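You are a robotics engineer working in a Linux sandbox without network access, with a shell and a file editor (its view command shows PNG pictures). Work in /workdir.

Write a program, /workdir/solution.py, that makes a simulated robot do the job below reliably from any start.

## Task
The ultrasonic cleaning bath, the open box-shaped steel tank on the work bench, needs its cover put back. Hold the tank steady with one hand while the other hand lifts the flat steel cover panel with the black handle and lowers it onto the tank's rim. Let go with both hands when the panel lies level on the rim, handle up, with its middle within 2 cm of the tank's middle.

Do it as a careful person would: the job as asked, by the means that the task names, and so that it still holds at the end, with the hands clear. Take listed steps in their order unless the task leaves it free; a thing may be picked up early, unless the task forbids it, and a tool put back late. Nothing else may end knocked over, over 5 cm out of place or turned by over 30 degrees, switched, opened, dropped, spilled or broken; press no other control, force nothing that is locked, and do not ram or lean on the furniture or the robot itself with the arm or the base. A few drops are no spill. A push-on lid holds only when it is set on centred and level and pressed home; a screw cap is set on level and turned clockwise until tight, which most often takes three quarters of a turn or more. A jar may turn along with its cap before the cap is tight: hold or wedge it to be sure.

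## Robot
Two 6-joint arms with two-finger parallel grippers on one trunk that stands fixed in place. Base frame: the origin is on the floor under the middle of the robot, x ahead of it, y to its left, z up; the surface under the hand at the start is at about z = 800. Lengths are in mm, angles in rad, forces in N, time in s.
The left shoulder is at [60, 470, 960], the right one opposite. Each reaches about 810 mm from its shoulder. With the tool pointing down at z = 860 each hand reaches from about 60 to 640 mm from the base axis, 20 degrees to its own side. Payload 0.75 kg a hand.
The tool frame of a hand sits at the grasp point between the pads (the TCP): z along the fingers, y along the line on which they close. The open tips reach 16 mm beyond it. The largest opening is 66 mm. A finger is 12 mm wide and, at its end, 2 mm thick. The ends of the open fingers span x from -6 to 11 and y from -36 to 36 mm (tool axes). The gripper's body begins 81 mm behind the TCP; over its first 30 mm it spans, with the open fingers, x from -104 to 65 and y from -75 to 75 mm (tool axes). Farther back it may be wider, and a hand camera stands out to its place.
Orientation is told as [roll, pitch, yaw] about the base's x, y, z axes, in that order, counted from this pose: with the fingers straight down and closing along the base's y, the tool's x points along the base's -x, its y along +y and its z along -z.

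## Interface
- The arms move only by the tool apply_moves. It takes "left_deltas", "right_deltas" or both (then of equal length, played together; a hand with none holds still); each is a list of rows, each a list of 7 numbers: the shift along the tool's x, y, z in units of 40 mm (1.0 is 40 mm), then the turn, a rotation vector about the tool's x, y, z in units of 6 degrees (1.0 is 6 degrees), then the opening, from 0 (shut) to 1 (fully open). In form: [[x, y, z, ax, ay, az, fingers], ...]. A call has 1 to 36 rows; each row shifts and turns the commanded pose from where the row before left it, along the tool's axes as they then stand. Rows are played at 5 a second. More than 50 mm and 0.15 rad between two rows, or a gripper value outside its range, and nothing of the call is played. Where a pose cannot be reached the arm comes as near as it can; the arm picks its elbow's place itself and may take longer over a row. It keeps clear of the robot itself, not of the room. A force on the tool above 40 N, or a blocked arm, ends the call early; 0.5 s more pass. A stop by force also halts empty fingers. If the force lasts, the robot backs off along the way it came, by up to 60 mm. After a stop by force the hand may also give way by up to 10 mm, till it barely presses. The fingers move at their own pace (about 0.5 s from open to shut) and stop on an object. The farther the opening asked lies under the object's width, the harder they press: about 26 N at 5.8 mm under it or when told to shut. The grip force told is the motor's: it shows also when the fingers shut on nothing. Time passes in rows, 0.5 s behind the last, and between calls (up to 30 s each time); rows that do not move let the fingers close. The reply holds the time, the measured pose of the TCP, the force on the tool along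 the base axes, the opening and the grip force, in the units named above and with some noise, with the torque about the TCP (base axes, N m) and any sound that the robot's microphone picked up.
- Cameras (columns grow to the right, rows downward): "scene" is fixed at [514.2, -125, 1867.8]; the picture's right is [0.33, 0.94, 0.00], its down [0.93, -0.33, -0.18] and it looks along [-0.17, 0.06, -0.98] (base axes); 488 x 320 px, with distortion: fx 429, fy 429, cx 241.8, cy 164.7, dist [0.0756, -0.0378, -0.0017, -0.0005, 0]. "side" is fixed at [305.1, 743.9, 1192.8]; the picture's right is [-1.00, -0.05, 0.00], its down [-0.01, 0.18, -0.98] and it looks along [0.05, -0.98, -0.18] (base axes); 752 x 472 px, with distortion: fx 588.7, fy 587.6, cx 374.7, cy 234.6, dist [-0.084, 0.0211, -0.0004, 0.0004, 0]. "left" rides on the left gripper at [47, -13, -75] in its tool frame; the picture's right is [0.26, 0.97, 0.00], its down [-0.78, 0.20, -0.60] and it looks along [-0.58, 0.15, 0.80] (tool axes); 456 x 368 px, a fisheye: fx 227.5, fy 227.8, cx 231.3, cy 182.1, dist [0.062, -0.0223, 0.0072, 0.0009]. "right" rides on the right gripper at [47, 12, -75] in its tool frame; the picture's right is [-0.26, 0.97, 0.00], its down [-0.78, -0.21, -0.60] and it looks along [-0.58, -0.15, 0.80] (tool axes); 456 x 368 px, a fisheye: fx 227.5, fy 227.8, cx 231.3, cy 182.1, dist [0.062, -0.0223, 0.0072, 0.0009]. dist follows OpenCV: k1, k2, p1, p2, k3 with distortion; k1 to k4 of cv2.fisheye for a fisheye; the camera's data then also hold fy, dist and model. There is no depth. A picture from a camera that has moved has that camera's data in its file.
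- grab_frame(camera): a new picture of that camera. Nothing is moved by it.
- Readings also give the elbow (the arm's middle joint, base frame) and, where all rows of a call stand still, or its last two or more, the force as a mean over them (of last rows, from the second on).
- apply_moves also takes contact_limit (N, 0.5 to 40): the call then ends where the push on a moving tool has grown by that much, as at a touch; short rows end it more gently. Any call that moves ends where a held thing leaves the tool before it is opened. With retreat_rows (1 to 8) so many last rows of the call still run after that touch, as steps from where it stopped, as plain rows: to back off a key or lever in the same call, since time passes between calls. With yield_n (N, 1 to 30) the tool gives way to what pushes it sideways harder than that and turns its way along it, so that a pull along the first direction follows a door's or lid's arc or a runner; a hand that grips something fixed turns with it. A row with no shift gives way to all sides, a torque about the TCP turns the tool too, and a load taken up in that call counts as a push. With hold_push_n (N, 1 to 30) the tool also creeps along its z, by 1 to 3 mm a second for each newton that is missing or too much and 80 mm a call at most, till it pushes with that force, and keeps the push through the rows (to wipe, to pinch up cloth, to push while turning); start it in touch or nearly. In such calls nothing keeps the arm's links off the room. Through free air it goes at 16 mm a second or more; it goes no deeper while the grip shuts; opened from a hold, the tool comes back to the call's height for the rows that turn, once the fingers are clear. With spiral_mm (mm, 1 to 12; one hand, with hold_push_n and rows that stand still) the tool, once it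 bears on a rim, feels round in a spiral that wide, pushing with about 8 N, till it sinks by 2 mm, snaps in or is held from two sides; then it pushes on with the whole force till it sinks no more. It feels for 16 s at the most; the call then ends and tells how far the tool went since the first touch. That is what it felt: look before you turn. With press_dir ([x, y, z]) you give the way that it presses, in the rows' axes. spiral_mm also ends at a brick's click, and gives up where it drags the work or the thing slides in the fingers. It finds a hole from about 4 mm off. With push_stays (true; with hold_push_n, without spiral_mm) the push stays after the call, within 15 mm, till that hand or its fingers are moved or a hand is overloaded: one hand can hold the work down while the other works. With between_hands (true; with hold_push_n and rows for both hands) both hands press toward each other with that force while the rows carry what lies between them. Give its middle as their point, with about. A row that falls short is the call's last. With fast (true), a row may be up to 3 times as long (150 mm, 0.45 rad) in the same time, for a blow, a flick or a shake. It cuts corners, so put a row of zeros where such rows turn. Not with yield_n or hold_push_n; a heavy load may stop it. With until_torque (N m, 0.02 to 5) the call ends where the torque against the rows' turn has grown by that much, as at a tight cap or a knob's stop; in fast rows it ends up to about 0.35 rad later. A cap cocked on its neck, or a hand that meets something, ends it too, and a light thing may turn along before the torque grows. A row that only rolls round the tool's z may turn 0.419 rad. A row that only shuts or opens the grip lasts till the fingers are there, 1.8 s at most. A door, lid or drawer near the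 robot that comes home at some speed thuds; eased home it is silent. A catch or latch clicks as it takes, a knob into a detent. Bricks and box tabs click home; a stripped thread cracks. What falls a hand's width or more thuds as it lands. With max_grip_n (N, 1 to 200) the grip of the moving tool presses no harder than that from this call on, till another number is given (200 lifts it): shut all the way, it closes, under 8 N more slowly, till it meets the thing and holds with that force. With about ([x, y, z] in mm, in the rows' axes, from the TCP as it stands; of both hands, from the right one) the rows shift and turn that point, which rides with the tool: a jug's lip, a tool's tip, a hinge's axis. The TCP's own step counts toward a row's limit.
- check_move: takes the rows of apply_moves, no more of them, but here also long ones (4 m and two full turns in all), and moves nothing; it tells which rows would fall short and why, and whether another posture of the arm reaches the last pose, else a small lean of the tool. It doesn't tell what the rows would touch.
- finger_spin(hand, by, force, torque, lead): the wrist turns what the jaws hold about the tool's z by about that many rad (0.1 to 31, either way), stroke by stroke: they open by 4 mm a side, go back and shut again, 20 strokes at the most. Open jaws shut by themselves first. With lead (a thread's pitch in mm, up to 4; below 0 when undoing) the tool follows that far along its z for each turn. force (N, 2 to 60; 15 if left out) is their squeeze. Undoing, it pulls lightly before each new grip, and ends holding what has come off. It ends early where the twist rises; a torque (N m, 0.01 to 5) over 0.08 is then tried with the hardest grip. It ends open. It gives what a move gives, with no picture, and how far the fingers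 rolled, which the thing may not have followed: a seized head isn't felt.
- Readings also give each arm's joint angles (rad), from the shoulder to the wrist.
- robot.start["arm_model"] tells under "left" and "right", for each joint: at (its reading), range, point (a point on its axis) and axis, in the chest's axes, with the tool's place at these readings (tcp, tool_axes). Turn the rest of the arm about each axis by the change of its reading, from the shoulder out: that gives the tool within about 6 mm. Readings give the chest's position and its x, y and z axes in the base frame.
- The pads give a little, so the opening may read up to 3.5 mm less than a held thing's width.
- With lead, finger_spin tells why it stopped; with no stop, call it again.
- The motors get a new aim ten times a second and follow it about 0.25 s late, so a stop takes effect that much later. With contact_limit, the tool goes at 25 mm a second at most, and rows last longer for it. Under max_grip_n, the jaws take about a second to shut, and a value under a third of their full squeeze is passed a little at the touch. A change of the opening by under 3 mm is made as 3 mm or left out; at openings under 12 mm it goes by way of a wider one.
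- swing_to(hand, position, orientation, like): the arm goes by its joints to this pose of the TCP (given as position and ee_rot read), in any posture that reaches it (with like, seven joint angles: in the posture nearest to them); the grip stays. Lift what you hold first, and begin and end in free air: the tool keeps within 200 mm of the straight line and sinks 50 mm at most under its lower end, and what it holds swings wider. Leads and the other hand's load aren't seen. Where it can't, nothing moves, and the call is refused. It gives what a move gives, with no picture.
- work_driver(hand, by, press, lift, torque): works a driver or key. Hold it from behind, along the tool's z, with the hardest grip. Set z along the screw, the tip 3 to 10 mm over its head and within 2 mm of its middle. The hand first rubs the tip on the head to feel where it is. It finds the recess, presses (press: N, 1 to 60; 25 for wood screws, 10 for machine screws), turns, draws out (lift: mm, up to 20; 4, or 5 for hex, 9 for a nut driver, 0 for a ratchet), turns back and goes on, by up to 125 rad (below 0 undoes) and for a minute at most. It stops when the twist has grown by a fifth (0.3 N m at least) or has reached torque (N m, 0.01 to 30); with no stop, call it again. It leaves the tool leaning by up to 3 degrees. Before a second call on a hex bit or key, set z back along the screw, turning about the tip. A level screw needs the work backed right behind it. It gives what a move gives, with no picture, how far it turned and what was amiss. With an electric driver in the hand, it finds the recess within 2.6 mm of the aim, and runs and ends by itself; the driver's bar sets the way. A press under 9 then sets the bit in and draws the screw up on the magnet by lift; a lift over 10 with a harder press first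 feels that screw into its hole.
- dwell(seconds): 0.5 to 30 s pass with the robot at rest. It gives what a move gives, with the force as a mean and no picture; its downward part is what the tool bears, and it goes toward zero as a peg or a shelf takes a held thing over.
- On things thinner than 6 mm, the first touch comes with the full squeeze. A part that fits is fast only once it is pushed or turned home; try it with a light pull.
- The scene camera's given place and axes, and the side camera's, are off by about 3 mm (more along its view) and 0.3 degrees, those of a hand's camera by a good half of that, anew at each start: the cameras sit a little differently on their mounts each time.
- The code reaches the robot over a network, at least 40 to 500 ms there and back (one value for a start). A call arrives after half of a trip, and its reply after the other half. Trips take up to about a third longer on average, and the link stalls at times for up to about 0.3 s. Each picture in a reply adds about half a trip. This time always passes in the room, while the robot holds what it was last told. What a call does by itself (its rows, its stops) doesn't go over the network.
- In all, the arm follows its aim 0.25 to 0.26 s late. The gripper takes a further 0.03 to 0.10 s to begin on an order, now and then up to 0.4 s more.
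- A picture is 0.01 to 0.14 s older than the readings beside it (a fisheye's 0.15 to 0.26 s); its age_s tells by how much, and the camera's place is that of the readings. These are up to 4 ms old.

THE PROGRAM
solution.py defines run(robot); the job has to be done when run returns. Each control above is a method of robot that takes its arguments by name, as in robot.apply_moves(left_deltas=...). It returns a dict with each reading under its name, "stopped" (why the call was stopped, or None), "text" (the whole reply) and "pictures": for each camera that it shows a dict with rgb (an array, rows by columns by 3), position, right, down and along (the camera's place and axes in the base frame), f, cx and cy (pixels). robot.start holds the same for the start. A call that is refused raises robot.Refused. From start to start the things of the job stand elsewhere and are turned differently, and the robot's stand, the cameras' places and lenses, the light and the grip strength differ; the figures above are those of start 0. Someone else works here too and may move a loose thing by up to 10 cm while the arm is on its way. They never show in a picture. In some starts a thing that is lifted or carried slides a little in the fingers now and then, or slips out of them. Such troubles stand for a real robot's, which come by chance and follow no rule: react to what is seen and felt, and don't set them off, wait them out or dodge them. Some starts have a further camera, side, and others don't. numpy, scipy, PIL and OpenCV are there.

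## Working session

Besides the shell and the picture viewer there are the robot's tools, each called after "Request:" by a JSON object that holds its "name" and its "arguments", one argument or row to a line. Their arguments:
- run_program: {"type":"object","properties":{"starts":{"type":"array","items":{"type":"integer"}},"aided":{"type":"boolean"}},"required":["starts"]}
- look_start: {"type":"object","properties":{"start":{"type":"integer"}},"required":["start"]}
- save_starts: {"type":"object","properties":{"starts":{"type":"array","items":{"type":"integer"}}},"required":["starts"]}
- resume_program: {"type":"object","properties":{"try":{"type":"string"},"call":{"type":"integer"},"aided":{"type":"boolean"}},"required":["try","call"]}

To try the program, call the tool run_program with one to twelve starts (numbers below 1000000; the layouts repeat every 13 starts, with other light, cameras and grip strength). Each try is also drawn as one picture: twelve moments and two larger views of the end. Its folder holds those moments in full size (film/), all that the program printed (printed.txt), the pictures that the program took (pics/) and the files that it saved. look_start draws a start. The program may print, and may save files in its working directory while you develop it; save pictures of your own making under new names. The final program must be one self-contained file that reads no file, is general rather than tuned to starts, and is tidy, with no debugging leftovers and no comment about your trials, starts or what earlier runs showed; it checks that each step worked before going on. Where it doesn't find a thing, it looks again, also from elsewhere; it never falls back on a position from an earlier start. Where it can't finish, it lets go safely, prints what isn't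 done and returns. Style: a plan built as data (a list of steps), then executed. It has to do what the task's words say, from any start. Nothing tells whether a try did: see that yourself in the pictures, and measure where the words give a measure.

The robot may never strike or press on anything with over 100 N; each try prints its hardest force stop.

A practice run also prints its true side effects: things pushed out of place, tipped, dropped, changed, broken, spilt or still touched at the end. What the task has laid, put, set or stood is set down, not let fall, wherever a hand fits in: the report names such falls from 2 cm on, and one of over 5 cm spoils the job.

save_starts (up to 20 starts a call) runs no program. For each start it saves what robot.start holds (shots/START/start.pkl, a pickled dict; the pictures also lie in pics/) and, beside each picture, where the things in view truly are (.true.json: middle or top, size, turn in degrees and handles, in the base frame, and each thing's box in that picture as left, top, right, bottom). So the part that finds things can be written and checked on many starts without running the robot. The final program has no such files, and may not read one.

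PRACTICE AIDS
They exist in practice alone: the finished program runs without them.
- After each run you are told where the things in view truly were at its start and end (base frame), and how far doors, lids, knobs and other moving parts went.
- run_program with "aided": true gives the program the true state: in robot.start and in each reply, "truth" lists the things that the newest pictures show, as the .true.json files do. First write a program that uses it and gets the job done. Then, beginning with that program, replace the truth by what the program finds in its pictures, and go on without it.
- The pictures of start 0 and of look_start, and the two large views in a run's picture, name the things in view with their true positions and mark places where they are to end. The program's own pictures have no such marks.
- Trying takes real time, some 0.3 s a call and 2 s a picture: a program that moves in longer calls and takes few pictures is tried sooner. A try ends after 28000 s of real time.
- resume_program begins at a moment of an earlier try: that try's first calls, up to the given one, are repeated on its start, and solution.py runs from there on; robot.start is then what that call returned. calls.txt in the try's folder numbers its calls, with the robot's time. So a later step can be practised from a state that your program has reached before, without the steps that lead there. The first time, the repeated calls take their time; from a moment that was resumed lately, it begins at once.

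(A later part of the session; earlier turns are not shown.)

Request:
{"name": "run_program", "arguments": {
  "starts": [31001,31002,31003,31004,31005,31006,31007,31008,31009,31010,31011,31012],
  "aided": false
}}

```text
start 31001: the program ran to its end; ended at 219 s after 136 calls; force stops 0; side effects: none; picture: runs/025_start31001/film.png
truly, at the start (base frame, mm): ultrasonic bath middle [448.0, 150.0, 890.0], turned 90.0 degrees; bath lid middle [473.0, -96.0, 816.0], turned 6.0 degrees; ultrasonic bath timer knob middle [544.0, 184.0, 832.0], turned to 0.0 degrees (shut 0.0, open 270.0); macro pad c key middle [516.0, 347.0, 820.0], slid to -0.0 (shut 0.0, open 4.0); macro pad b key middle [516.0, 371.0, 820.0], slid to -0.0 (shut 0.0, open 4.0); macro pad middle [540.0, 350.0, 810.0], turned -90.0 degrees; macro pad a key middle [516.0, 395.0, 820.0], slid to -0.0 (shut 0.0, open 4.0); air duster trigger key middle [300.0, -450.0, 969.0], slid to -0.0 (shut 0.0, open 2.0)
truly, at the end (base frame, mm): ultrasonic bath middle [449.0, 149.0, 890.0], turned 90.0 degrees; bath lid middle [451.0, 149.0, 996.0], turned 88.0 degrees; air duster trigger key middle [300.0, -450.0, 969.0], slid to -0.0 (shut 0.0, open 2.0); air duster middle [342.0, -450.0, 883.0], turned 90.0 degrees; macro pad d key middle [516.0, 323.0, 820.0], slid to -0.0 (shut 0.0, open 4.0); macro pad c key middle [516.0, 347.0, 820.0], slid to -0.0 (shut 0.0, open 4.0); macro pad b key middle [516.0, 371.0, 820.0], slid to -0.0 (shut 0.0, open 4.0); macro pad power switch middle [520.0, 298.0, 818.0], turned to -0.0 degrees (shut 0.0, open 24.0); macro pad a key middle [516.0, 395.0, 820.0], slid to -0.0 (shut 0.0, open 4.0); macro pad middle [540.0, 350.0,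 810.0], turned -90.0 degrees; ultrasonic bath timer knob middle [546.0, 182.0, 832.0], turned to 0.0 degrees (shut 0.0, open 270.0); battery tester test key middle [528.0, 482.0, 822.0], slid to -0.0 (shut 0.0, open 2.0); battery tester middle [550.0, 500.0, 814.0], turned -90.0 degrees; key switch middle [650.0, 300.0, 810.0], turned -90.0 degrees; key switch middle [650.0, 340.0, 810.0], turned -90.0 degrees; key switch middle [650.0, 380.0, 810.0], turned -90.0 degrees
truly, parts that move: ultrasonic bath timer knob turns from 0 (shut) to 270 (open) degrees: 0 at the start, 0 to 0 on the way, 0 at the end; macro pad c key slides from 0 (shut) to 4 (open) mm: -0 at the start, -0 to -0 on the way, -0 at the end; macro pad b key slides from 0 (shut) to 4 (open) mm: -0 at the start, -0 to -0 on the way, -0 at the end; macro pad a key slides from 0 (shut) to 4 (open) mm: -0 at the start, -0 to -0 on the way, -0 at the end; air duster trigger key slides from 0 (shut) to 2 (open) mm: -0 at the start, -0 to -0 on the way, -0 at the end; battery tester test key slides from 0 (shut) to 2 (open) mm: -0 at the start, -0 to -0 on the way, -0 at the end; macro pad d key slides from 0 (shut) to 4 (open) mm: -0 at the start, -0 to -0 on the way, -0 at the end; macro pad power switch turns from 0 (shut) to 24 (open) degrees: -0 at the start, -0 to -0 on the way, -0 at the end
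Could not confirm that the cover is seated: it lies askew, 68 mm off the tank's middle.
Done: the cover lies on the rim, 3 mm from the tank's middle.

start 31002: the program ran to its end; ended at 201 s after 137 calls; force stops 0; side effects: none; picture: runs/025_start31002/film.png
truly, at the start (base frame, mm): ultrasonic bath middle [498.0, 100.0, 890.0], turned 90.0 degrees; bath lid middle [408.0, -172.0, 816.0], turned -167.0 degrees; keycap middle [350.0, 805.0, 825.0], turned 90.0 degrees; keycap middle [350.0, 835.0, 825.0], turned 90.0 degrees; keycap middle [350.0, 865.0, 825.0], turned 90.0 degrees; switch sampler middle [350.0, 850.0, 810.0], turned 90.0 degrees; keycap middle [350.0, 895.0, 825.0], turned 90.0 degrees; heat sink middle [350.0, 1000.0, 873.0], turned 90.0 degrees; wired circuit board middle [574.0, 690.0, 826.0], turned -90.0 degrees; board holder middle [580.0, 690.0, 813.0], turned -90.0 degrees; air duster trigger key middle [350.0, -500.0, 969.0], slid to -0.0 (shut 0.0, open 2.0); printed bracket middle [580.0, 580.0, 809.0], turned -90.0 degrees; soldering iron middle [600.0, 880.0, 849.0], turned -90.0 degrees; iron stand middle [600.0, 890.0, 824.0], turned -90.0 degrees; air duster middle [393.0, -500.0, 883.0], turned 90.0 degrees
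truly, at the end (base frame, mm): ultrasonic bath middle [499.0, 99.0, 890.0], turned 90.0 degrees; bath lid middle [501.0, 100.0, 996.0], turned -90.0 degrees; air duster trigger key middle [350.0, -500.0, 969.0], slid to -0.0 (shut 0.0, open 2.0); air duster middle [393.0, -500.0, 883.0], turned 90.0 degrees; macro pad d key middle [566.0, 273.0, 820.0], slid to -0.0 (shut 0.0, open 4.0); macro pad c key middle [566.0, 297.0, 820.0], slid to -0.0 (shut 0.0, open 4.0); macro pad power switch middle [569.0, 248.0, 818.0], turned to -0.0 degrees (shut 0.0, open 24.0); macro pad b key middle [566.0, 321.0, 820.0], slid to -0.0 (shut 0.0, open 4.0); macro pad a key middle [566.0, 345.0, 820.0], slid to -0.0 (shut 0.0, open 4.0); macro pad middle [590.0, 300.0, 810.0], turned -90.0 degrees; battery tester test key middle [578.0, 432.0, 822.0], slid to -0.0 (shut 0.0, open 2.0); battery tester middle [600.0, 450.0, 814.0], turned -90.0 degrees; key switch middle [700.0, 250.0, 810.0], turned -90.0 degrees; key switch middle [700.0, 290.0, 810.0], turned -90.0 degrees; switch tray middle [700.0, 290.0, 806.0], turned -90.0 degrees; key switch middle [700.0, 330.0, 810.0], turned -90.0 degrees
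truly, parts that move: air duster trigger key slides from 0 (shut) to 2 (open) mm: -0 at the start, -0 to -0 on the way, -0 at the end; macro pad a key slides from 0 (shut) to 4 (open) mm: -0 at the start, -0 to -0 on the way, -0 at the end; macro pad b key slides from 0 (shut) to 4 (open) mm: -0 at the start, -0 to -0 on the way, -0 at the end; macro pad c key slides from 0 (shut) to 4 (open) mm: -0 at the start, -0 to -0 on the way, -0 at the end; battery tester test key slides from 0 (shut) to 2 (open) mm: -0 at the start, -0 to -0 on the way, -0 at the end; macro pad d key slides from 0 (shut) to 4 (open) mm: -0 at the start, -0 to -0 on the way, -0 at the end; macro pad power switch turns from 0 (shut) to 24 (open) degrees: -0 at the start, -0 to -0 on the way, -0 at the end; label printer power switch turns from 0 (shut) to 24 (open) degrees: -0 at the start, -0 to -0 on the way, -0 at the end
Could not confirm that the cover is seated: it lies askew, 17 mm off the tank's middle.
Done: the cover lies on the rim, 4 mm from the tank's middle.

start 31003: the program ran to its end; ended at 125 s after 85 calls; force stops 0; side effects: none; picture: runs/025_start31003/film.png
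truly, at the start (base frame, mm): ultrasonic bath middle [448.0, 150.0, 890.0], turned 90.0 degrees; bath lid middle [493.0, -123.0, 816.0], turned -166.0 degrees; ultrasonic bath timer knob middle [544.0, 184.0, 832.0], turned to 0.0 degrees (shut 0.0, open 270.0); macro pad c key middle [516.0, 347.0, 820.0], slid to -0.0 (shut 0.0, open 4.0); macro pad b key middle [516.0, 371.0, 820.0], slid to -0.0 (shut 0.0, open 4.0); air duster trigger key middle [300.0, -450.0, 969.0], slid to -0.0 (shut 0.0, open 2.0); macro pad a key middle [516.0, 395.0, 820.0], slid to -0.0 (shut 0.0, open 4.0); macro pad middle [540.0, 350.0, 810.0], turned -90.0 degrees; air duster middle [342.0, -450.0, 883.0], turned 90.0 degrees
truly, at the end (base frame, mm): ultrasonic bath middle [449.0, 150.0, 890.0], turned 90.0 degrees; bath lid middle [441.0, 151.0, 996.0], turned -86.0 degrees; air duster trigger key middle [300.0, -450.0, 969.0], slid to -0.0 (shut 0.0, open 2.0); air duster middle [342.0, -450.0, 883.0], turned 90.0 degrees; macro pad d key middle [516.0, 323.0, 820.0], slid to -0.0 (shut 0.0, open 4.0); macro pad c key middle [516.0, 347.0, 820.0], slid to -0.0 (shut 0.0, open 4.0); macro pad b key middle [516.0, 371.0, 820.0], slid to -0.0 (shut 0.0, open 4.0); macro pad power switch middle [519.0, 298.0, 818.0], turned to -0.0 degrees (shut 0.0, open 24.0); macro pad a key middle [516.0, 395.0, 820.0], slid to -0.0 (shut 0.0, open 4.0); macro pad middle [540.0, 350.0, 810.0], turned -90.0 degrees; ultrasonic bath timer knob middle [546.0, 183.0, 832.0], turned to 0.0 degrees (shut 0.0, open 270.0); battery tester test key middle [528.0, 482.0, 822.0], slid to -0.0 (shut 0.0, open 2.0); battery tester middle [550.0, 500.0, 814.0], turned -90.0 degrees; key switch middle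 [650.0, 340.0, 810.0], turned -90.0 degrees; key switch middle [650.0, 300.0, 810.0], turned -90.0 degrees; key switch middle [650.0, 380.0, 810.0], turned -90.0 degrees
truly, parts that move: ultrasonic bath timer knob turns from 0 (shut) to 270 (open) degrees: 0 at the start, 0 to 0 on the way, 0 at the end; macro pad c key slides from 0 (shut) to 4 (open) mm: -0 at the start, -0 to -0 on the way, -0 at the end; macro pad b key slides from 0 (shut) to 4 (open) mm: -0 at the start, -0 to -0 on the way, -0 at the end; air duster trigger key slides from 0 (shut) to 2 (open) mm: -0 at the start, -0 to -0 on the way, -0 at the end; macro pad a key slides from 0 (shut) to 4 (open) mm: -0 at the start, -0 to -0 on the way, -0 at the end; battery tester test key slides from 0 (shut) to 2 (open) mm: -0 at the start, -0 to -0 on the way, -0 at the end; macro pad d key slides from 0 (shut) to 4 (open) mm: -0 at the start, -0 to -0 on the way, -0 at the end; macro pad power switch turns from 0 (shut) to 24 (open) degrees: -0 at the start, -0 to -0 on the way, -0 at the end
Done: the cover lies on the rim, 7 mm from the tank's middle.

start 31004: the program ran to its end; ended at 137 s after 83 calls; force stops 0; side effects: none; picture: runs/025_start31004/film.png
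truly, at the start (base frame, mm): ultrasonic bath middle [448.0, 100.0, 890.0], turned 90.0 degrees; bath lid middle [360.0, -302.0, 816.0], turned -71.0 degrees; air duster trigger key middle [300.0, -500.0, 969.0], slid to -0.0 (shut 0.0, open 2.0); ultrasonic bath timer knob middle [544.0, 134.0, 832.0], turned to 0.0 degrees (shut 0.0, open 270.0); air duster middle [342.0, -500.0, 883.0], turned 90.0 degrees; badge blank middle [520.0, -370.0, 803.0], turned -90.0 degrees; macro pad b key middle [516.0, 321.0, 820.0], slid to -0.0 (shut 0.0, open 4.0)
truly, at the end (base frame, mm): ultrasonic bath middle [448.0, 100.0, 890.0], turned 90.0 degrees; bath lid middle [444.0, 102.0, 996.0], turned 87.0 degrees; air duster trigger key middle [300.0, -500.0, 969.0], slid to -0.0 (shut 0.0, open 2.0); air duster middle [342.0, -500.0, 883.0], turned 90.0 degrees; macro pad c key middle [516.0, 297.0, 820.0], slid to -0.0 (shut 0.0, open 4.0); macro pad d key middle [516.0, 273.0, 820.0], slid to -0.0 (shut 0.0, open 4.0); macro pad b key middle [516.0, 321.0, 820.0], slid to -0.0 (shut 0.0, open 4.0); macro pad a key middle [516.0, 345.0, 820.0], slid to -0.0 (shut 0.0, open 4.0); macro pad power switch middle [519.0, 248.0, 818.0], turned to -0.0 degrees (shut 0.0, open 24.0); macro pad middle [540.0, 300.0, 810.0], turned -90.0 degrees; battery tester test key middle [528.0, 432.0, 822.0], slid to -0.0 (shut 0.0, open 2.0); ultrasonic bath timer knob middle [545.0, 133.0, 832.0], turned to 0.0 degrees (shut 0.0, open 270.0); battery tester middle [550.0, 450.0, 814.0], turned -90.0 degrees; key switch middle [650.0, 290.0, 810.0], turned -90.0 degrees; key switch middle [650.0, 250.0, 810.0], turned -90.0 degrees; key switch middle [650.0, 330.0, 810.0], turned -90.0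 degrees
truly, parts that move: air duster trigger key slides from 0 (shut) to 2 (open) mm: -0 at the start, -0 to -0 on the way, -0 at the end; ultrasonic bath timer knob turns from 0 (shut) to 270 (open) degrees: 0 at the start, 0 to 0 on the way, 0 at the end; macro pad b key slides from 0 (shut) to 4 (open) mm: -0 at the start, -0 to -0 on the way, -0 at the end; macro pad a key slides from 0 (shut) to 4 (open) mm: -0 at the start, -0 to -0 on the way, -0 at the end; battery tester test key slides from 0 (shut) to 2 (open) mm: -0 at the start, -0 to -0 on the way, -0 at the end; macro pad c key slides from 0 (shut) to 4 (open) mm: -0 at the start, -0 to -0 on the way, -0 at the end; macro pad d key slides from 0 (shut) to 4 (open) mm: -0 at the start, -0 to -0 on the way, -0 at the end; macro pad power switch turns from 0 (shut) to 24 (open) degrees: -0 at the start, -0 to -0 on the way, -0 at the end
Done: the cover lies on the rim, 4 mm from the tank's middle.

start 31005: the program ran to its end; ended at 193 s after 129 calls; force stops 0; side effects: none; picture: runs/025_start31005/film.png
truly, at the start (base frame, mm): ultrasonic bath middle [448.0, 100.0, 890.0], turned 90.0 degrees; bath lid middle [359.0, -299.0, 816.0], turned 88.0 degrees; ultrasonic bath timer knob middle [544.0, 134.0, 832.0], turned to 0.0 degrees (shut 0.0, open 270.0); air duster trigger key middle [300.0, -500.0, 969.0], slid to -0.0 (shut 0.0, open 2.0); macro pad b key middle [516.0, 321.0, 820.0], slid to -0.0 (shut 0.0, open 4.0); macro pad middle [540.0, 300.0, 810.0], turned -90.0 degrees; air duster middle [342.0, -500.0, 883.0], turned 90.0 degrees; macro pad a key middle [516.0, 345.0, 820.0], slid to -0.0 (shut 0.0, open 4.0)
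truly, at the end (base frame, mm): ultrasonic bath middle [449.0, 99.0, 890.0], turned 90.0 degrees; bath lid middle [451.0, 99.0, 996.0], turned 90.0 degrees; air duster trigger key middle [300.0, -500.0, 969.0], slid to -0.0 (shut 0.0, open 2.0); air duster middle [342.0, -500.0, 883.0], turned 90.0 degrees; macro pad d key middle [516.0, 273.0, 820.0], slid to -0.0 (shut 0.0, open 4.0); macro pad c key middle [516.0, 297.0, 820.0], slid to -0.0 (shut 0.0, open 4.0); macro pad b key middle [516.0, 321.0, 820.0], slid to -0.0 (shut 0.0, open 4.0); macro pad power switch middle [519.0, 248.0, 818.0], turned to -0.0 degrees (shut 0.0, open 24.0); macro pad a key middle [516.0, 345.0, 820.0], slid to -0.0 (shut 0.0, open 4.0); macro pad middle [540.0, 300.0, 810.0], turned -90.0 degrees; ultrasonic bath timer knob middle [545.0, 133.0, 832.0], turned to 0.0 degrees (shut 0.0, open 270.0); battery tester test key middle [528.0, 432.0, 822.0], slid to -0.0 (shut 0.0, open 2.0); battery tester middle [550.0, 450.0, 814.0], turned -90.0 degrees; key switch middle [650.0, 290.0, 810.0], turned -90.0 degrees; key switch middle [650.0, 250.0, 810.0], turned -90.0 degrees; key switch middle [650.0, 330.0, 810.0], turned -90.0 degrees
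truly, parts that move: ultrasonic bath timer knob turns from 0 (shut) to 270 (open) degrees: 0 at the start, 0 to 0 on the way, 0 at the end; air duster trigger key slides from 0 (shut) to 2 (open) mm: -0 at the start, -0 to -0 on the way, -0 at the end; macro pad b key slides from 0 (shut) to 4 (open) mm: -0 at the start, -0 to -0 on the way, -0 at the end; macro pad a key slides from 0 (shut) to 4 (open) mm: -0 at the start, -0 to -0 on the way, -0 at the end; battery tester test key slides from 0 (shut) to 2 (open) mm: -0 at the start, -0 to -0 on the way, -0 at the end; macro pad d key slides from 0 (shut) to 4 (open) mm: -0 at the start, -0 to -0 on the way, -0 at the end; macro pad c key slides from 0 (shut) to 4 (open) mm: -0 at the start, -0 to -0 on the way, -0 at the end; macro pad power switch turns from 0 (shut) to 24 (open) degrees: -0 at the start, -0 to -0 on the way, -0 at the end
Could not confirm that the cover is seated: it lies askew, 69 mm off the tank's middle.
Done: the cover lies on the rim, 4 mm from the tank's middle.

start 31006: the program ran to its end; ended at 136 s after 90 calls; force stops 0; side effects: none; picture: runs/025_start31006/film.png
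truly, at the start (base frame, mm): ultrasonic bath middle [448.0, 100.0, 890.0], turned 90.0 degrees; bath lid middle [495.0, -156.0, 816.0], turned -173.0 degrees; ultrasonic bath timer knob middle [544.0, 134.0, 832.0], turned to 0.0 degrees (shut 0.0, open 270.0); ultrasonic bath power button middle [538.0, 194.0, 826.0], slid to -0.0 (shut 0.0, open 2.0); air duster trigger key middle [300.0, -500.0, 969.0], slid to -0.0 (shut 0.0, open 2.0); macro pad c key middle [516.0, 297.0, 820.0], slid to -0.0 (shut 0.0, open 4.0); macro pad b key middle [516.0, 321.0, 820.0], slid to -0.0 (shut 0.0, open 4.0); macro pad middle [540.0, 300.0, 810.0], turned -90.0 degrees; macro pad a key middle [516.0, 345.0, 820.0], slid to -0.0 (shut 0.0, open 4.0)
truly, at the end (base frame, mm): ultrasonic bath middle [448.0, 100.0, 890.0], turned 90.0 degrees; bath lid middle [446.0, 100.0, 996.0], turned -90.0 degrees; air duster trigger key middle [300.0, -500.0, 969.0], slid to -0.0 (shut 0.0, open 2.0); air duster middle [342.0, -500.0, 883.0], turned 90.0 degrees; macro pad d key middle [516.0, 273.0, 820.0], slid to -0.0 (shut 0.0, open 4.0); macro pad c key middle [516.0, 297.0, 820.0], slid to -0.0 (shut 0.0, open 4.0); macro pad b key middle [516.0, 321.0, 820.0], slid to -0.0 (shut 0.0, open 4.0); macro pad power switch middle [519.0, 248.0, 818.0], turned to -0.0 degrees (shut 0.0, open 24.0); macro pad a key middle [516.0, 345.0, 820.0], slid to -0.0 (shut 0.0, open 4.0); ultrasonic bath power button middle [539.0, 194.0, 826.0], slid to -0.0 (shut 0.0, open 2.0); macro pad middle [540.0, 300.0, 810.0], turned -90.0 degrees; battery tester test key middle [528.0, 432.0, 822.0], slid to -0.0 (shut 0.0, open 2.0); ultrasonic bath timer knob middle [545.0, 133.0, 832.0], turned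 to 0.0 degrees (shut 0.0, open 270.0); battery tester middle [550.0, 450.0, 814.0], turned -90.0 degrees; key switch middle [650.0, 290.0, 810.0], turned -90.0 degrees; key switch middle [650.0, 250.0, 810.0], turned -90.0 degrees
truly, parts that move: ultrasonic bath timer knob turns from 0 (shut) to 270 (open) degrees: 0 at the start, 0 to 0 on the way, 0 at the end; ultrasonic bath power button slides from 0 (shut) to 2 (open) mm: -0 at the start, -0 to -0 on the way, -0 at the end; air duster trigger key slides from 0 (shut) to 2 (open) mm: -0 at the start, -0 to -0 on the way, -0 at the end; macro pad c key slides from 0 (shut) to 4 (open) mm: -0 at the start, -0 to -0 on the way, -0 at the end; macro pad b key slides from 0 (shut) to 4 (open) mm: -0 at the start, -0 to -0 on the way, -0 at the end; macro pad a key slides from 0 (shut) to 4 (open) mm: -0 at the start, -0 to -0 on the way, -0 at the end; battery tester test key slides from 0 (shut) to 2 (open) mm: -0 at the start, -0 to -0 on the way, -0 at the end; macro pad d key slides from 0 (shut) to 4 (open) mm: -0 at the start, -0 to -0 on the way, -0 at the end
Done: the cover lies on the rim, 3 mm from the tank's middle.

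start 31007: the program ran to its end; ended at 114 s after 77 calls; force stops 0; side effects: none; picture: runs/025_start31007/film.png
truly, at the start (base frame, mm): ultrasonic bath middle [448.0, 50.0, 890.0], turned 90.0 degrees; bath lid middle [477.0, -253.0, 816.0], turned -8.0 degrees; ultrasonic bath timer knob middle [544.0, 84.0, 832.0], turned to 0.0 degrees (shut 0.0, open 270.0); macro pad b key middle [516.0, 271.0, 820.0], slid to -0.0 (shut 0.0, open 4.0); macro pad a key middle [516.0, 295.0, 820.0], slid to -0.0 (shut 0.0, open 4.0); macro pad middle [540.0, 250.0, 810.0], turned -90.0 degrees
truly, at the end (base frame, mm): ultrasonic bath middle [449.0, 50.0, 890.0], turned 90.0 degrees; bath lid middle [445.0, 49.0, 996.0], turned 92.0 degrees; air duster trigger key middle [300.0, -550.0, 969.0], slid to -0.0 (shut 0.0, open 2.0); air duster middle [342.0, -550.0, 883.0], turned 90.0 degrees; macro pad d key middle [516.0, 223.0, 820.0], slid to -0.0 (shut 0.0, open 4.0); macro pad c key middle [516.0, 247.0, 820.0], slid to -0.0 (shut 0.0, open 4.0); macro pad power switch middle [519.0, 198.0, 818.0], turned to -0.0 degrees (shut 0.0, open 24.0); macro pad b key middle [516.0, 271.0, 820.0], slid to -0.0 (shut 0.0, open 4.0); macro pad a key middle [516.0, 295.0, 820.0], slid to -0.0 (shut 0.0, open 4.0); macro pad middle [540.0, 250.0, 810.0], turned -90.0 degrees; ultrasonic bath timer knob middle [546.0, 83.0, 832.0], turned to 0.0 degrees (shut 0.0, open 270.0); battery tester test key middle [528.0, 382.0, 822.0], slid to -0.0 (shut 0.0, open 2.0); battery tester middle [550.0, 400.0, 814.0], turned -90.0 degrees; key switch middle [650.0, 200.0, 810.0], turned -90.0 degrees; key switch middle [650.0, 240.0, 810.0], turned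 -90.0 degrees; switch tray middle [650.0, 240.0, 806.0], turned -90.0 degrees
truly, parts that move: ultrasonic bath timer knob turns from 0 (shut) to 270 (open) degrees: 0 at the start, 0 to 0 on the way, 0 at the end; macro pad b key slides from 0 (shut) to 4 (open) mm: -0 at the start, -0 to -0 on the way, -0 at the end; macro pad a key slides from 0 (shut) to 4 (open) mm: -0 at the start, -0 to -0 on the way, -0 at the end; battery tester test key slides from 0 (shut) to 2 (open) mm: -0 at the start, -0 to -0 on the way, -0 at the end; air duster trigger key slides from 0 (shut) to 2 (open) mm: -0 at the start, -0 to -0 on the way, -0 at the end; macro pad d key slides from 0 (shut) to 4 (open) mm: -0 at the start, -0 to -0 on the way, -0 at the end; macro pad power switch turns from 0 (shut) to 24 (open) degrees: -0 at the start, -0 to -0 on the way, -0 at the end; macro pad c key slides from 0 (shut) to 4 (open) mm: -0 at the start, -0 to -0 on the way, -0 at the end
Done: the cover lies on the rim, 3 mm from the tank's middle.

start 31008: the program ran to its end; ended at 203 s after 144 calls; force stops 0; side effects: none; picture: runs/025_start31008/film.png
truly, at the start (base frame, mm): ultrasonic bath middle [448.0, 150.0, 890.0], turned 90.0 degrees; bath lid middle [397.0, -91.0, 816.0], turned -3.0 degrees; ultrasonic bath power button middle [538.0, 244.0, 826.0], slid to -0.0 (shut 0.0, open 2.0); ultrasonic bath timer knob middle [544.0, 184.0, 832.0], turned to 0.0 degrees (shut 0.0, open 270.0); macro pad c key middle [516.0, 347.0, 820.0], slid to -0.0 (shut 0.0, open 4.0); macro pad b key middle [516.0, 371.0, 820.0], slid to -0.0 (shut 0.0, open 4.0); macro pad a key middle [516.0, 395.0, 820.0], slid to -0.0 (shut 0.0, open 4.0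); macro pad middle [540.0, 350.0, 810.0], turned -90.0 degrees; air duster trigger key middle [300.0, -450.0, 969.0], slid to -0.0 (shut 0.0, open 2.0); battery tester test key middle [528.0, 482.0, 822.0], slid to -0.0 (shut 0.0, open 2.0); key switch middle [650.0, 300.0, 810.0], turned -90.0 degrees; air duster middle [342.0, -450.0, 883.0], turned 90.0 degrees; key switch middle [650.0, 340.0, 810.0], turned -90.0 degrees; switch tray middle [650.0, 340.0, 806.0], turned -90.0 degrees; battery tester middle [550.0, 500.0, 814.0], turned -90.0 degrees; key switch middle [650.0, 380.0, 810.0], turned -90.0 degrees
truly, at the end (base frame, mm): ultrasonic bath middle [449.0, 149.0, 890.0], turned 90.0 degrees; bath lid middle [451.0, 152.0, 996.0], turned 89.0 degrees; air duster trigger key middle [300.0, -450.0, 969.0], slid to -0.0 (shut 0.0, open 2.0); air duster middle [342.0, -450.0, 883.0], turned 90.0 degrees; macro pad c key middle [516.0, 347.0, 820.0], slid to -0.0 (shut 0.0, open 4.0); macro pad d key middle [516.0, 323.0, 820.0], slid to -0.0 (shut 0.0, open 4.0); macro pad b key middle [516.0, 371.0, 820.0], slid to -0.0 (shut 0.0, open 4.0); macro pad a key middle [516.0, 395.0, 820.0], slid to -0.0 (shut 0.0, open 4.0); macro pad power switch middle [519.0, 298.0, 818.0], turned to -0.0 degrees (shut 0.0, open 24.0); ultrasonic bath power button middle [539.0, 244.0, 826.0], slid to -0.0 (shut 0.0, open 2.0); macro pad middle [540.0, 350.0, 810.0], turned -90.0 degrees; battery tester test key middle [528.0, 482.0, 822.0], slid to -0.0 (shut 0.0, open 2.0); ultrasonic bath timer knob middle [545.0, 183.0, 832.0], turned to 0.0 degrees (shut 0.0, open 270.0); battery tester middle [550.0, 500.0, 814.0], turned -90.0 degrees; key switch middle [650.0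, 340.0, 810.0], turned -90.0 degrees; key switch middle [650.0, 300.0, 810.0], turned -90.0 degrees
truly, parts that move: ultrasonic bath power button slides from 0 (shut) to 2 (open) mm: -0 at the start, -0 to -0 on the way, -0 at the end; ultrasonic bath timer knob turns from 0 (shut) to 270 (open) degrees: 0 at the start, 0 to 0 on the way, 0 at the end; macro pad c key slides from 0 (shut) to 4 (open) mm: -0 at the start, -0 to -0 on the way, -0 at the end; macro pad b key slides from 0 (shut) to 4 (open) mm: -0 at the start, -0 to -0 on the way, -0 at the end; macro pad a key slides from 0 (shut) to 4 (open) mm: -0 at the start, -0 to -0 on the way, -0 at the end; air duster trigger key slides from 0 (shut) to 2 (open) mm: -0 at the start, -0 to -0 on the way, -0 at the end; battery tester test key slides from 0 (shut) to 2 (open) mm: -0 at the start, -0 to -0 on the way, -0 at the end; macro pad d key slides from 0 (shut) to 4 (open) mm: -0 at the start, -0 to -0 on the way, -0 at the end
Could not confirm that the cover is seated: it lies askew, 71 mm off the tank's middle.
Done: the cover lies on the rim, 4 mm from the tank's middle.

start 31009: the program ran to its end; ended at 154 s after 91 calls; force stops 0; side effects: none; picture: runs/025_start31009/film.png
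truly, at the start (base frame, mm): ultrasonic bath middle [448.0, 100.0, 890.0], turned 90.0 degrees; bath lid middle [394.0, -206.0, 816.0], turned -8.0 degrees; ultrasonic bath timer knob middle [544.0, 134.0, 832.0], turned to 0.0 degrees (shut 0.0, open 270.0); air duster trigger key middle [300.0, -500.0, 969.0], slid to -0.0 (shut 0.0, open 2.0); macro pad c key middle [516.0, 297.0, 820.0], slid to -0.0 (shut 0.0, open 4.0); air duster middle [343.0, -500.0, 883.0], turned 90.0 degrees; macro pad b key middle [516.0, 321.0, 820.0], slid to -0.0 (shut 0.0, open 4.0); macro pad middle [540.0, 300.0, 810.0], turned -90.0 degrees
truly, at the end (base frame, mm): ultrasonic bath middle [449.0, 100.0, 890.0], turned 90.0 degrees; bath lid middle [446.0, 99.0, 996.0], turned 89.0 degrees; air duster trigger key middle [300.0, -500.0, 969.0], slid to -0.0 (shut 0.0, open 2.0); air duster middle [343.0, -500.0, 883.0], turned 90.0 degrees; macro pad d key middle [516.0, 273.0, 820.0], slid to -0.0 (shut 0.0, open 4.0); macro pad c key middle [516.0, 297.0, 820.0], slid to -0.0 (shut 0.0, open 4.0); macro pad b key middle [516.0, 321.0, 820.0], slid to -0.0 (shut 0.0, open 4.0); macro pad a key middle [516.0, 345.0, 820.0], slid to -0.0 (shut 0.0, open 4.0); macro pad power switch middle [519.0, 248.0, 818.0], turned to -0.0 degrees (shut 0.0, open 24.0); macro pad middle [540.0, 300.0, 810.0], turned -90.0 degrees; battery tester test key middle [528.0, 432.0, 822.0], slid to -0.0 (shut 0.0, open 2.0); ultrasonic bath timer knob middle [545.0, 133.0, 832.0], turned to 0.0 degrees (shut 0.0, open 270.0); battery tester middle [550.0, 450.0, 814.0], turned -90.0 degrees; key switch middle [650.0, 290.0, 810.0], turned -90.0 degrees; key switch middle [650.0, 250.0, 810.0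], turned -90.0 degrees; key switch middle [650.0, 330.0, 810.0], turned -90.0 degrees
truly, parts that move: ultrasonic bath timer knob turns from 0 (shut) to 270 (open) degrees: 0 at the start, 0 to 0 on the way, 0 at the end; air duster trigger key slides from 0 (shut) to 2 (open) mm: -0 at the start, -0 to -0 on the way, -0 at the end; macro pad c key slides from 0 (shut) to 4 (open) mm: -0 at the start, -0 to -0 on the way, -0 at the end; macro pad b key slides from 0 (shut) to 4 (open) mm: -0 at the start, -0 to -0 on the way, -0 at the end; macro pad a key slides from 0 (shut) to 4 (open) mm: -0 at the start, -0 to -0 on the way, -0 at the end; battery tester test key slides from 0 (shut) to 2 (open) mm: -0 at the start, -0 to -0 on the way, -0 at the end; macro pad d key slides from 0 (shut) to 4 (open) mm: -0 at the start, -0 to -0 on the way, -0 at the end; macro pad power switch turns from 0 (shut) to 24 (open) degrees: -0 at the start, -0 to -0 on the way, -0 at the end
Done: the cover lies on the rim, 2 mm from the tank's middle.

start 31010: the program ran to its end; ended at 151 s after 96 calls; force stops 0; side effects: none; picture: runs/025_start31010/film.png
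truly, at the start (base frame, mm): ultrasonic bath middle [448.0, 50.0, 890.0], turned 90.0 degrees; bath lid middle [332.0, -221.0, 816.0], turned -5.0 degrees; air duster trigger key middle [300.0, -550.0, 969.0], slid to -0.0 (shut 0.0, open 2.0); macro pad d key middle [516.0, 223.0, 820.0], slid to -0.0 (shut 0.0, open 4.0); macro pad c key middle [516.0, 247.0, 820.0], slid to -0.0 (shut 0.0, open 4.0); macro pad b key middle [516.0, 271.0, 820.0], slid to -0.0 (shut 0.0, open 4.0); air duster middle [342.0, -550.0, 883.0], turned 90.0 degrees; macro pad a key middle [516.0, 295.0, 820.0], slid to -0.0 (shut 0.0, open 4.0); badge blank middle [520.0, -420.0, 803.0], turned -90.0 degrees; macro pad middle [540.0, 250.0, 810.0], turned -90.0 degrees
truly, at the end (base frame, mm): ultrasonic bath middle [448.0, 50.0, 890.0], turned 90.0 degrees; bath lid middle [447.0, 52.0, 996.0], turned 89.0 degrees; air duster trigger key middle [300.0, -550.0, 969.0], slid to -0.0 (shut 0.0, open 2.0); air duster middle [342.0, -550.0, 883.0], turned 90.0 degrees; macro pad c key middle [516.0, 247.0, 820.0], slid to -0.0 (shut 0.0, open 4.0); macro pad d key middle [516.0, 223.0, 820.0], slid to -0.0 (shut 0.0, open 4.0); macro pad b key middle [516.0, 271.0, 820.0], slid to -0.0 (shut 0.0, open 4.0); macro pad a key middle [516.0, 295.0, 820.0], slid to -0.0 (shut 0.0, open 4.0); macro pad power switch middle [519.0, 198.0, 818.0], turned to -0.0 degrees (shut 0.0, open 24.0); macro pad middle [540.0, 250.0, 810.0], turned -90.0 degrees; key switch middle [650.0, 240.0, 810.0], turned -90.0 degrees; key switch middle [650.0, 200.0, 810.0], turned -90.0 degrees; key switch middle [650.0, 280.0, 810.0], turned -90.0 degrees; switch tray middle [650.0, 240.0, 806.0], turned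 -90.0 degrees
truly, parts that move: air duster trigger key slides from 0 (shut) to 2 (open) mm: -0 at the start, -0 to -0 on the way, -0 at the end; macro pad d key slides from 0 (shut) to 4 (open) mm: -0 at the start, -0 to -0 on the way, -0 at the end; macro pad c key slides from 0 (shut) to 4 (open) mm: -0 at the start, -0 to -0 on the way, -0 at the end; macro pad b key slides from 0 (shut) to 4 (open) mm: -0 at the start, -0 to -0 on the way, -0 at the end; macro pad a key slides from 0 (shut) to 4 (open) mm: -0 at the start, -0 to -0 on the way, -0 at the end; macro pad power switch turns from 0 (shut) to 24 (open) degrees: -0 at the start, -0 to -0 on the way, -0 at the end; battery tester test key slides from 0 (shut) to 2 (open) mm: -0 at the start, -0 to -0 on the way, -0 at the end; label printer print key slides from 0 (shut) to 2 (open) mm: -0 at the start, -0 to -0 on the way, -0 at the end
Could not reach over the cover: it has been moved.
Done: the cover lies on the rim, 1 mm from the tank's middle.

start 31011: the program ran to its end; ended at 234 s after 132 calls; force stops 0; side effects: none; picture: runs/025_start31011/film.png
truly, at the start (base frame, mm): ultrasonic bath middle [448.0, 100.0, 890.0], turned 90.0 degrees; bath lid middle [356.0, -264.0, 816.0], turned -89.0 degrees; air duster trigger key middle [300.0, -500.0, 969.0], slid to -0.0 (shut 0.0, open 2.0); air duster middle [342.0, -500.0, 883.0], turned 90.0 degrees; ultrasonic bath timer knob middle [544.0, 134.0, 832.0], turned to 0.0 degrees (shut 0.0, open 270.0); badge blank middle [520.0, -370.0, 803.0], turned -90.0 degrees
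truly, at the end (base frame, mm): ultrasonic bath middle [449.0, 99.0, 890.0], turned 90.0 degrees; bath lid middle [445.0, 98.0, 996.0], turned -89.0 degrees; air duster trigger key middle [300.0, -500.0, 969.0], slid to -0.0 (shut 0.0, open 2.0); air duster middle [342.0, -500.0, 883.0], turned 90.0 degrees; macro pad d key middle [516.0, 273.0, 820.0], slid to -0.0 (shut 0.0, open 4.0); macro pad c key middle [516.0, 297.0, 820.0], slid to -0.0 (shut 0.0, open 4.0); macro pad b key middle [516.0, 321.0, 820.0], slid to -0.0 (shut 0.0, open 4.0); macro pad power switch middle [520.0, 248.0, 818.0], turned to -0.0 degrees (shut 0.0, open 24.0); macro pad a key middle [516.0, 345.0, 820.0], slid to -0.0 (shut 0.0, open 4.0); macro pad middle [540.0, 300.0, 810.0], turned -90.0 degrees; ultrasonic bath timer knob middle [546.0, 132.0, 832.0], turned to 0.0 degrees (shut 0.0, open 270.0); key switch middle [650.0, 290.0, 810.0], turned -90.0 degrees; key switch middle [650.0, 250.0, 810.0], turned -90.0 degrees; key switch middle [650.0, 330.0, 810.0], turned -90.0 degrees; switch tray middle [650.0, 290.0, 806.0], turned -90.0 degrees
truly, parts that move: air duster trigger key slides from 0 (shut) to 2 (open) mm: -0 at the start, -0 to -0 on the way, -0 at the end; ultrasonic bath timer knob turns from 0 (shut) to 270 (open) degrees: 0 at the start, 0 to 0 on the way, 0 at the end; macro pad d key slides from 0 (shut) to 4 (open) mm: -0 at the start, -0 to -0 on the way, -0 at the end; macro pad c key slides from 0 (shut) to 4 (open) mm: -0 at the start, -0 to -0 on the way, -0 at the end; macro pad b key slides from 0 (shut) to 4 (open) mm: -0 at the start, -0 to -0 on the way, -0 at the end; macro pad power switch turns from 0 (shut) to 24 (open) degrees: -0 at the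 start, -0 to -0 on the way, -0 at the end; macro pad a key slides from 0 (shut) to 4 (open) mm: -0 at the start, -0 to -0 on the way, -0 at the end; label printer print key slides from 0 (shut) to 2 (open) mm: -0 at the start, -0 to -0 on the way, -0 at the end
Could not confirm that the cover is seated: it lies askew, 75 mm off the tank's middle.
Done: the cover lies on the rim, 5 mm from the tank's middle.

start 31012: the program ran to its end; ended at 200 s after 137 calls; force stops 0; side effects: none; picture: runs/025_start31012/film.png
truly, at the start (base frame, mm): ultrasonic bath middle [498.0, 100.0, 890.0], turned 90.0 degrees; bath lid middle [428.0, -167.0, 816.0], turned -11.0 degrees; macro pad d key middle [566.0, 273.0, 820.0], slid to -0.0 (shut 0.0, open 4.0); macro pad c key middle [566.0, 297.0, 820.0], slid to -0.0 (shut 0.0, open 4.0); macro pad b key middle [566.0, 321.0, 820.0], slid to -0.0 (shut 0.0, open 4.0); air duster trigger key middle [350.0, -500.0, 969.0], slid to -0.0 (shut 0.0, open 2.0); macro pad a key middle [566.0, 345.0, 820.0], slid to -0.0 (shut 0.0, open 4.0); macro pad middle [590.0, 300.0, 810.0], turned -90.0 degrees
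truly, at the end (base frame, mm): ultrasonic bath middle [499.0, 99.0, 890.0], turned 90.0 degrees; bath lid middle [497.0, 103.0, 996.0], turned 89.0 degrees; air duster trigger key middle [350.0, -500.0, 969.0], slid to -0.0 (shut 0.0, open 2.0); air duster middle [392.0, -500.0, 883.0], turned 90.0 degrees; macro pad d key middle [566.0, 273.0, 820.0], slid to -0.0 (shut 0.0, open 4.0); macro pad c key middle [566.0, 297.0, 820.0], slid to -0.0 (shut 0.0, open 4.0); macro pad power switch middle [569.0, 248.0, 818.0], turned to -0.0 degrees (shut 0.0, open 24.0); macro pad b key middle [566.0, 321.0, 820.0], slid to -0.0 (shut 0.0, open 4.0); macro pad a key middle [566.0, 345.0, 820.0], slid to -0.0 (shut 0.0, open 4.0); macro pad middle [590.0, 300.0, 810.0], turned -90.0 degrees; battery tester test key middle [578.0, 432.0, 822.0], slid to -0.0 (shut 0.0, open 2.0); battery tester middle [600.0, 450.0, 814.0], turned -90.0 degrees; key switch middle [700.0, 250.0, 810.0], turned -90.0 degrees; key switch middle [700.0, 290.0, 810.0], turned -90.0 degrees; switch tray middle [700.0, 290.0, 806.0], turned -90.0 degrees; key switch middle [700.0, 330.0, 810.0], turned -90.0 degrees
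truly, parts that move: macro pad d key slides from 0 (shut) to 4 (open) mm: -0 at the start, -0 to -0 on the way, -0 at the end; macro pad c key slides from 0 (shut) to 4 (open) mm: -0 at the start, -0 to -0 on the way, -0 at the end; macro pad b key slides from 0 (shut) to 4 (open) mm: -0 at the start, -0 to -0 on the way, -0 at the end; air duster trigger key slides from 0 (shut) to 2 (open) mm: -0 at the start, -0 to -0 on the way, -0 at the end; macro pad a key slides from 0 (shut) to 4 (open) mm: -0 at the start, -0 to -0 on the way, -0 at the end; battery tester test key slides from 0 (shut) to 2 (open) mm: -0 at the start, -0 to -0 on the way, -0 at the end; macro pad power switch turns from 0 (shut) to 24 (open) degrees: -0 at the start, -0 to -0 on the way, -0 at the end; label printer power switch turns from 0 (shut) to 24 (open) degrees: -0 at the start, -0 to -0 on the way, -0 at the end
Could not confirm that the cover is seated: it lies askew, 90 mm off the tank's middle.
Done: the cover lies on the rim, 2 mm from the tank's middle.
```

View /workdir/runs/025_start31010/film.png

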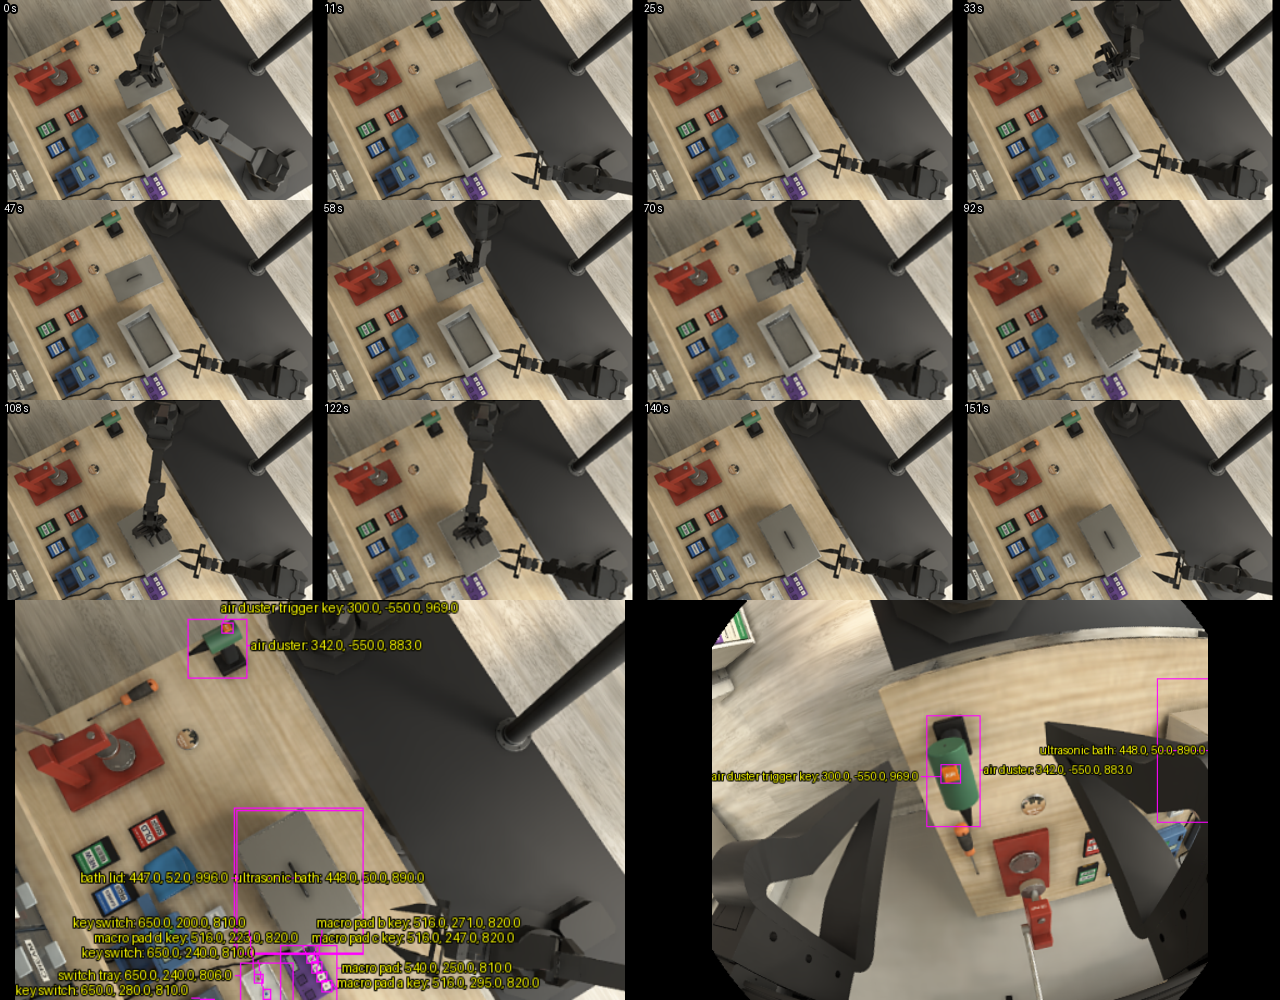

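```bash
cd /workdir && cmp solution.py runs/025_start31012/solution.py && echo "solution.py is the file that was tested"; grep -n "^import\|^from" solution.py; tail -12 solution.py
```

```text
solution.py is the file that was tested
7:import copy
8:import itertools
9:from collections import namedtuple
10:from dataclasses import dataclass
12:import cv2
13:import numpy as np
14:from scipy.spatial.transform import Rotation

def run(robot):
    job = Job(Rig(robot))
    for _ in range(ATTEMPTS):
        failed = execute(PLAN, job)
        if failed is None:
            print(f"Done: the cover lies on the rim, {cover_offset(job):.0f} mm from the tank's middle.")
            return
        if not any(execute(RECOVERY, job) is None for _ in range(3)):
            break
    execute(GIVING_UP, job)
    print("Not done:", "; ".join(step.aim for step in PLAN[PLAN.index(failed):]) + ".")
```

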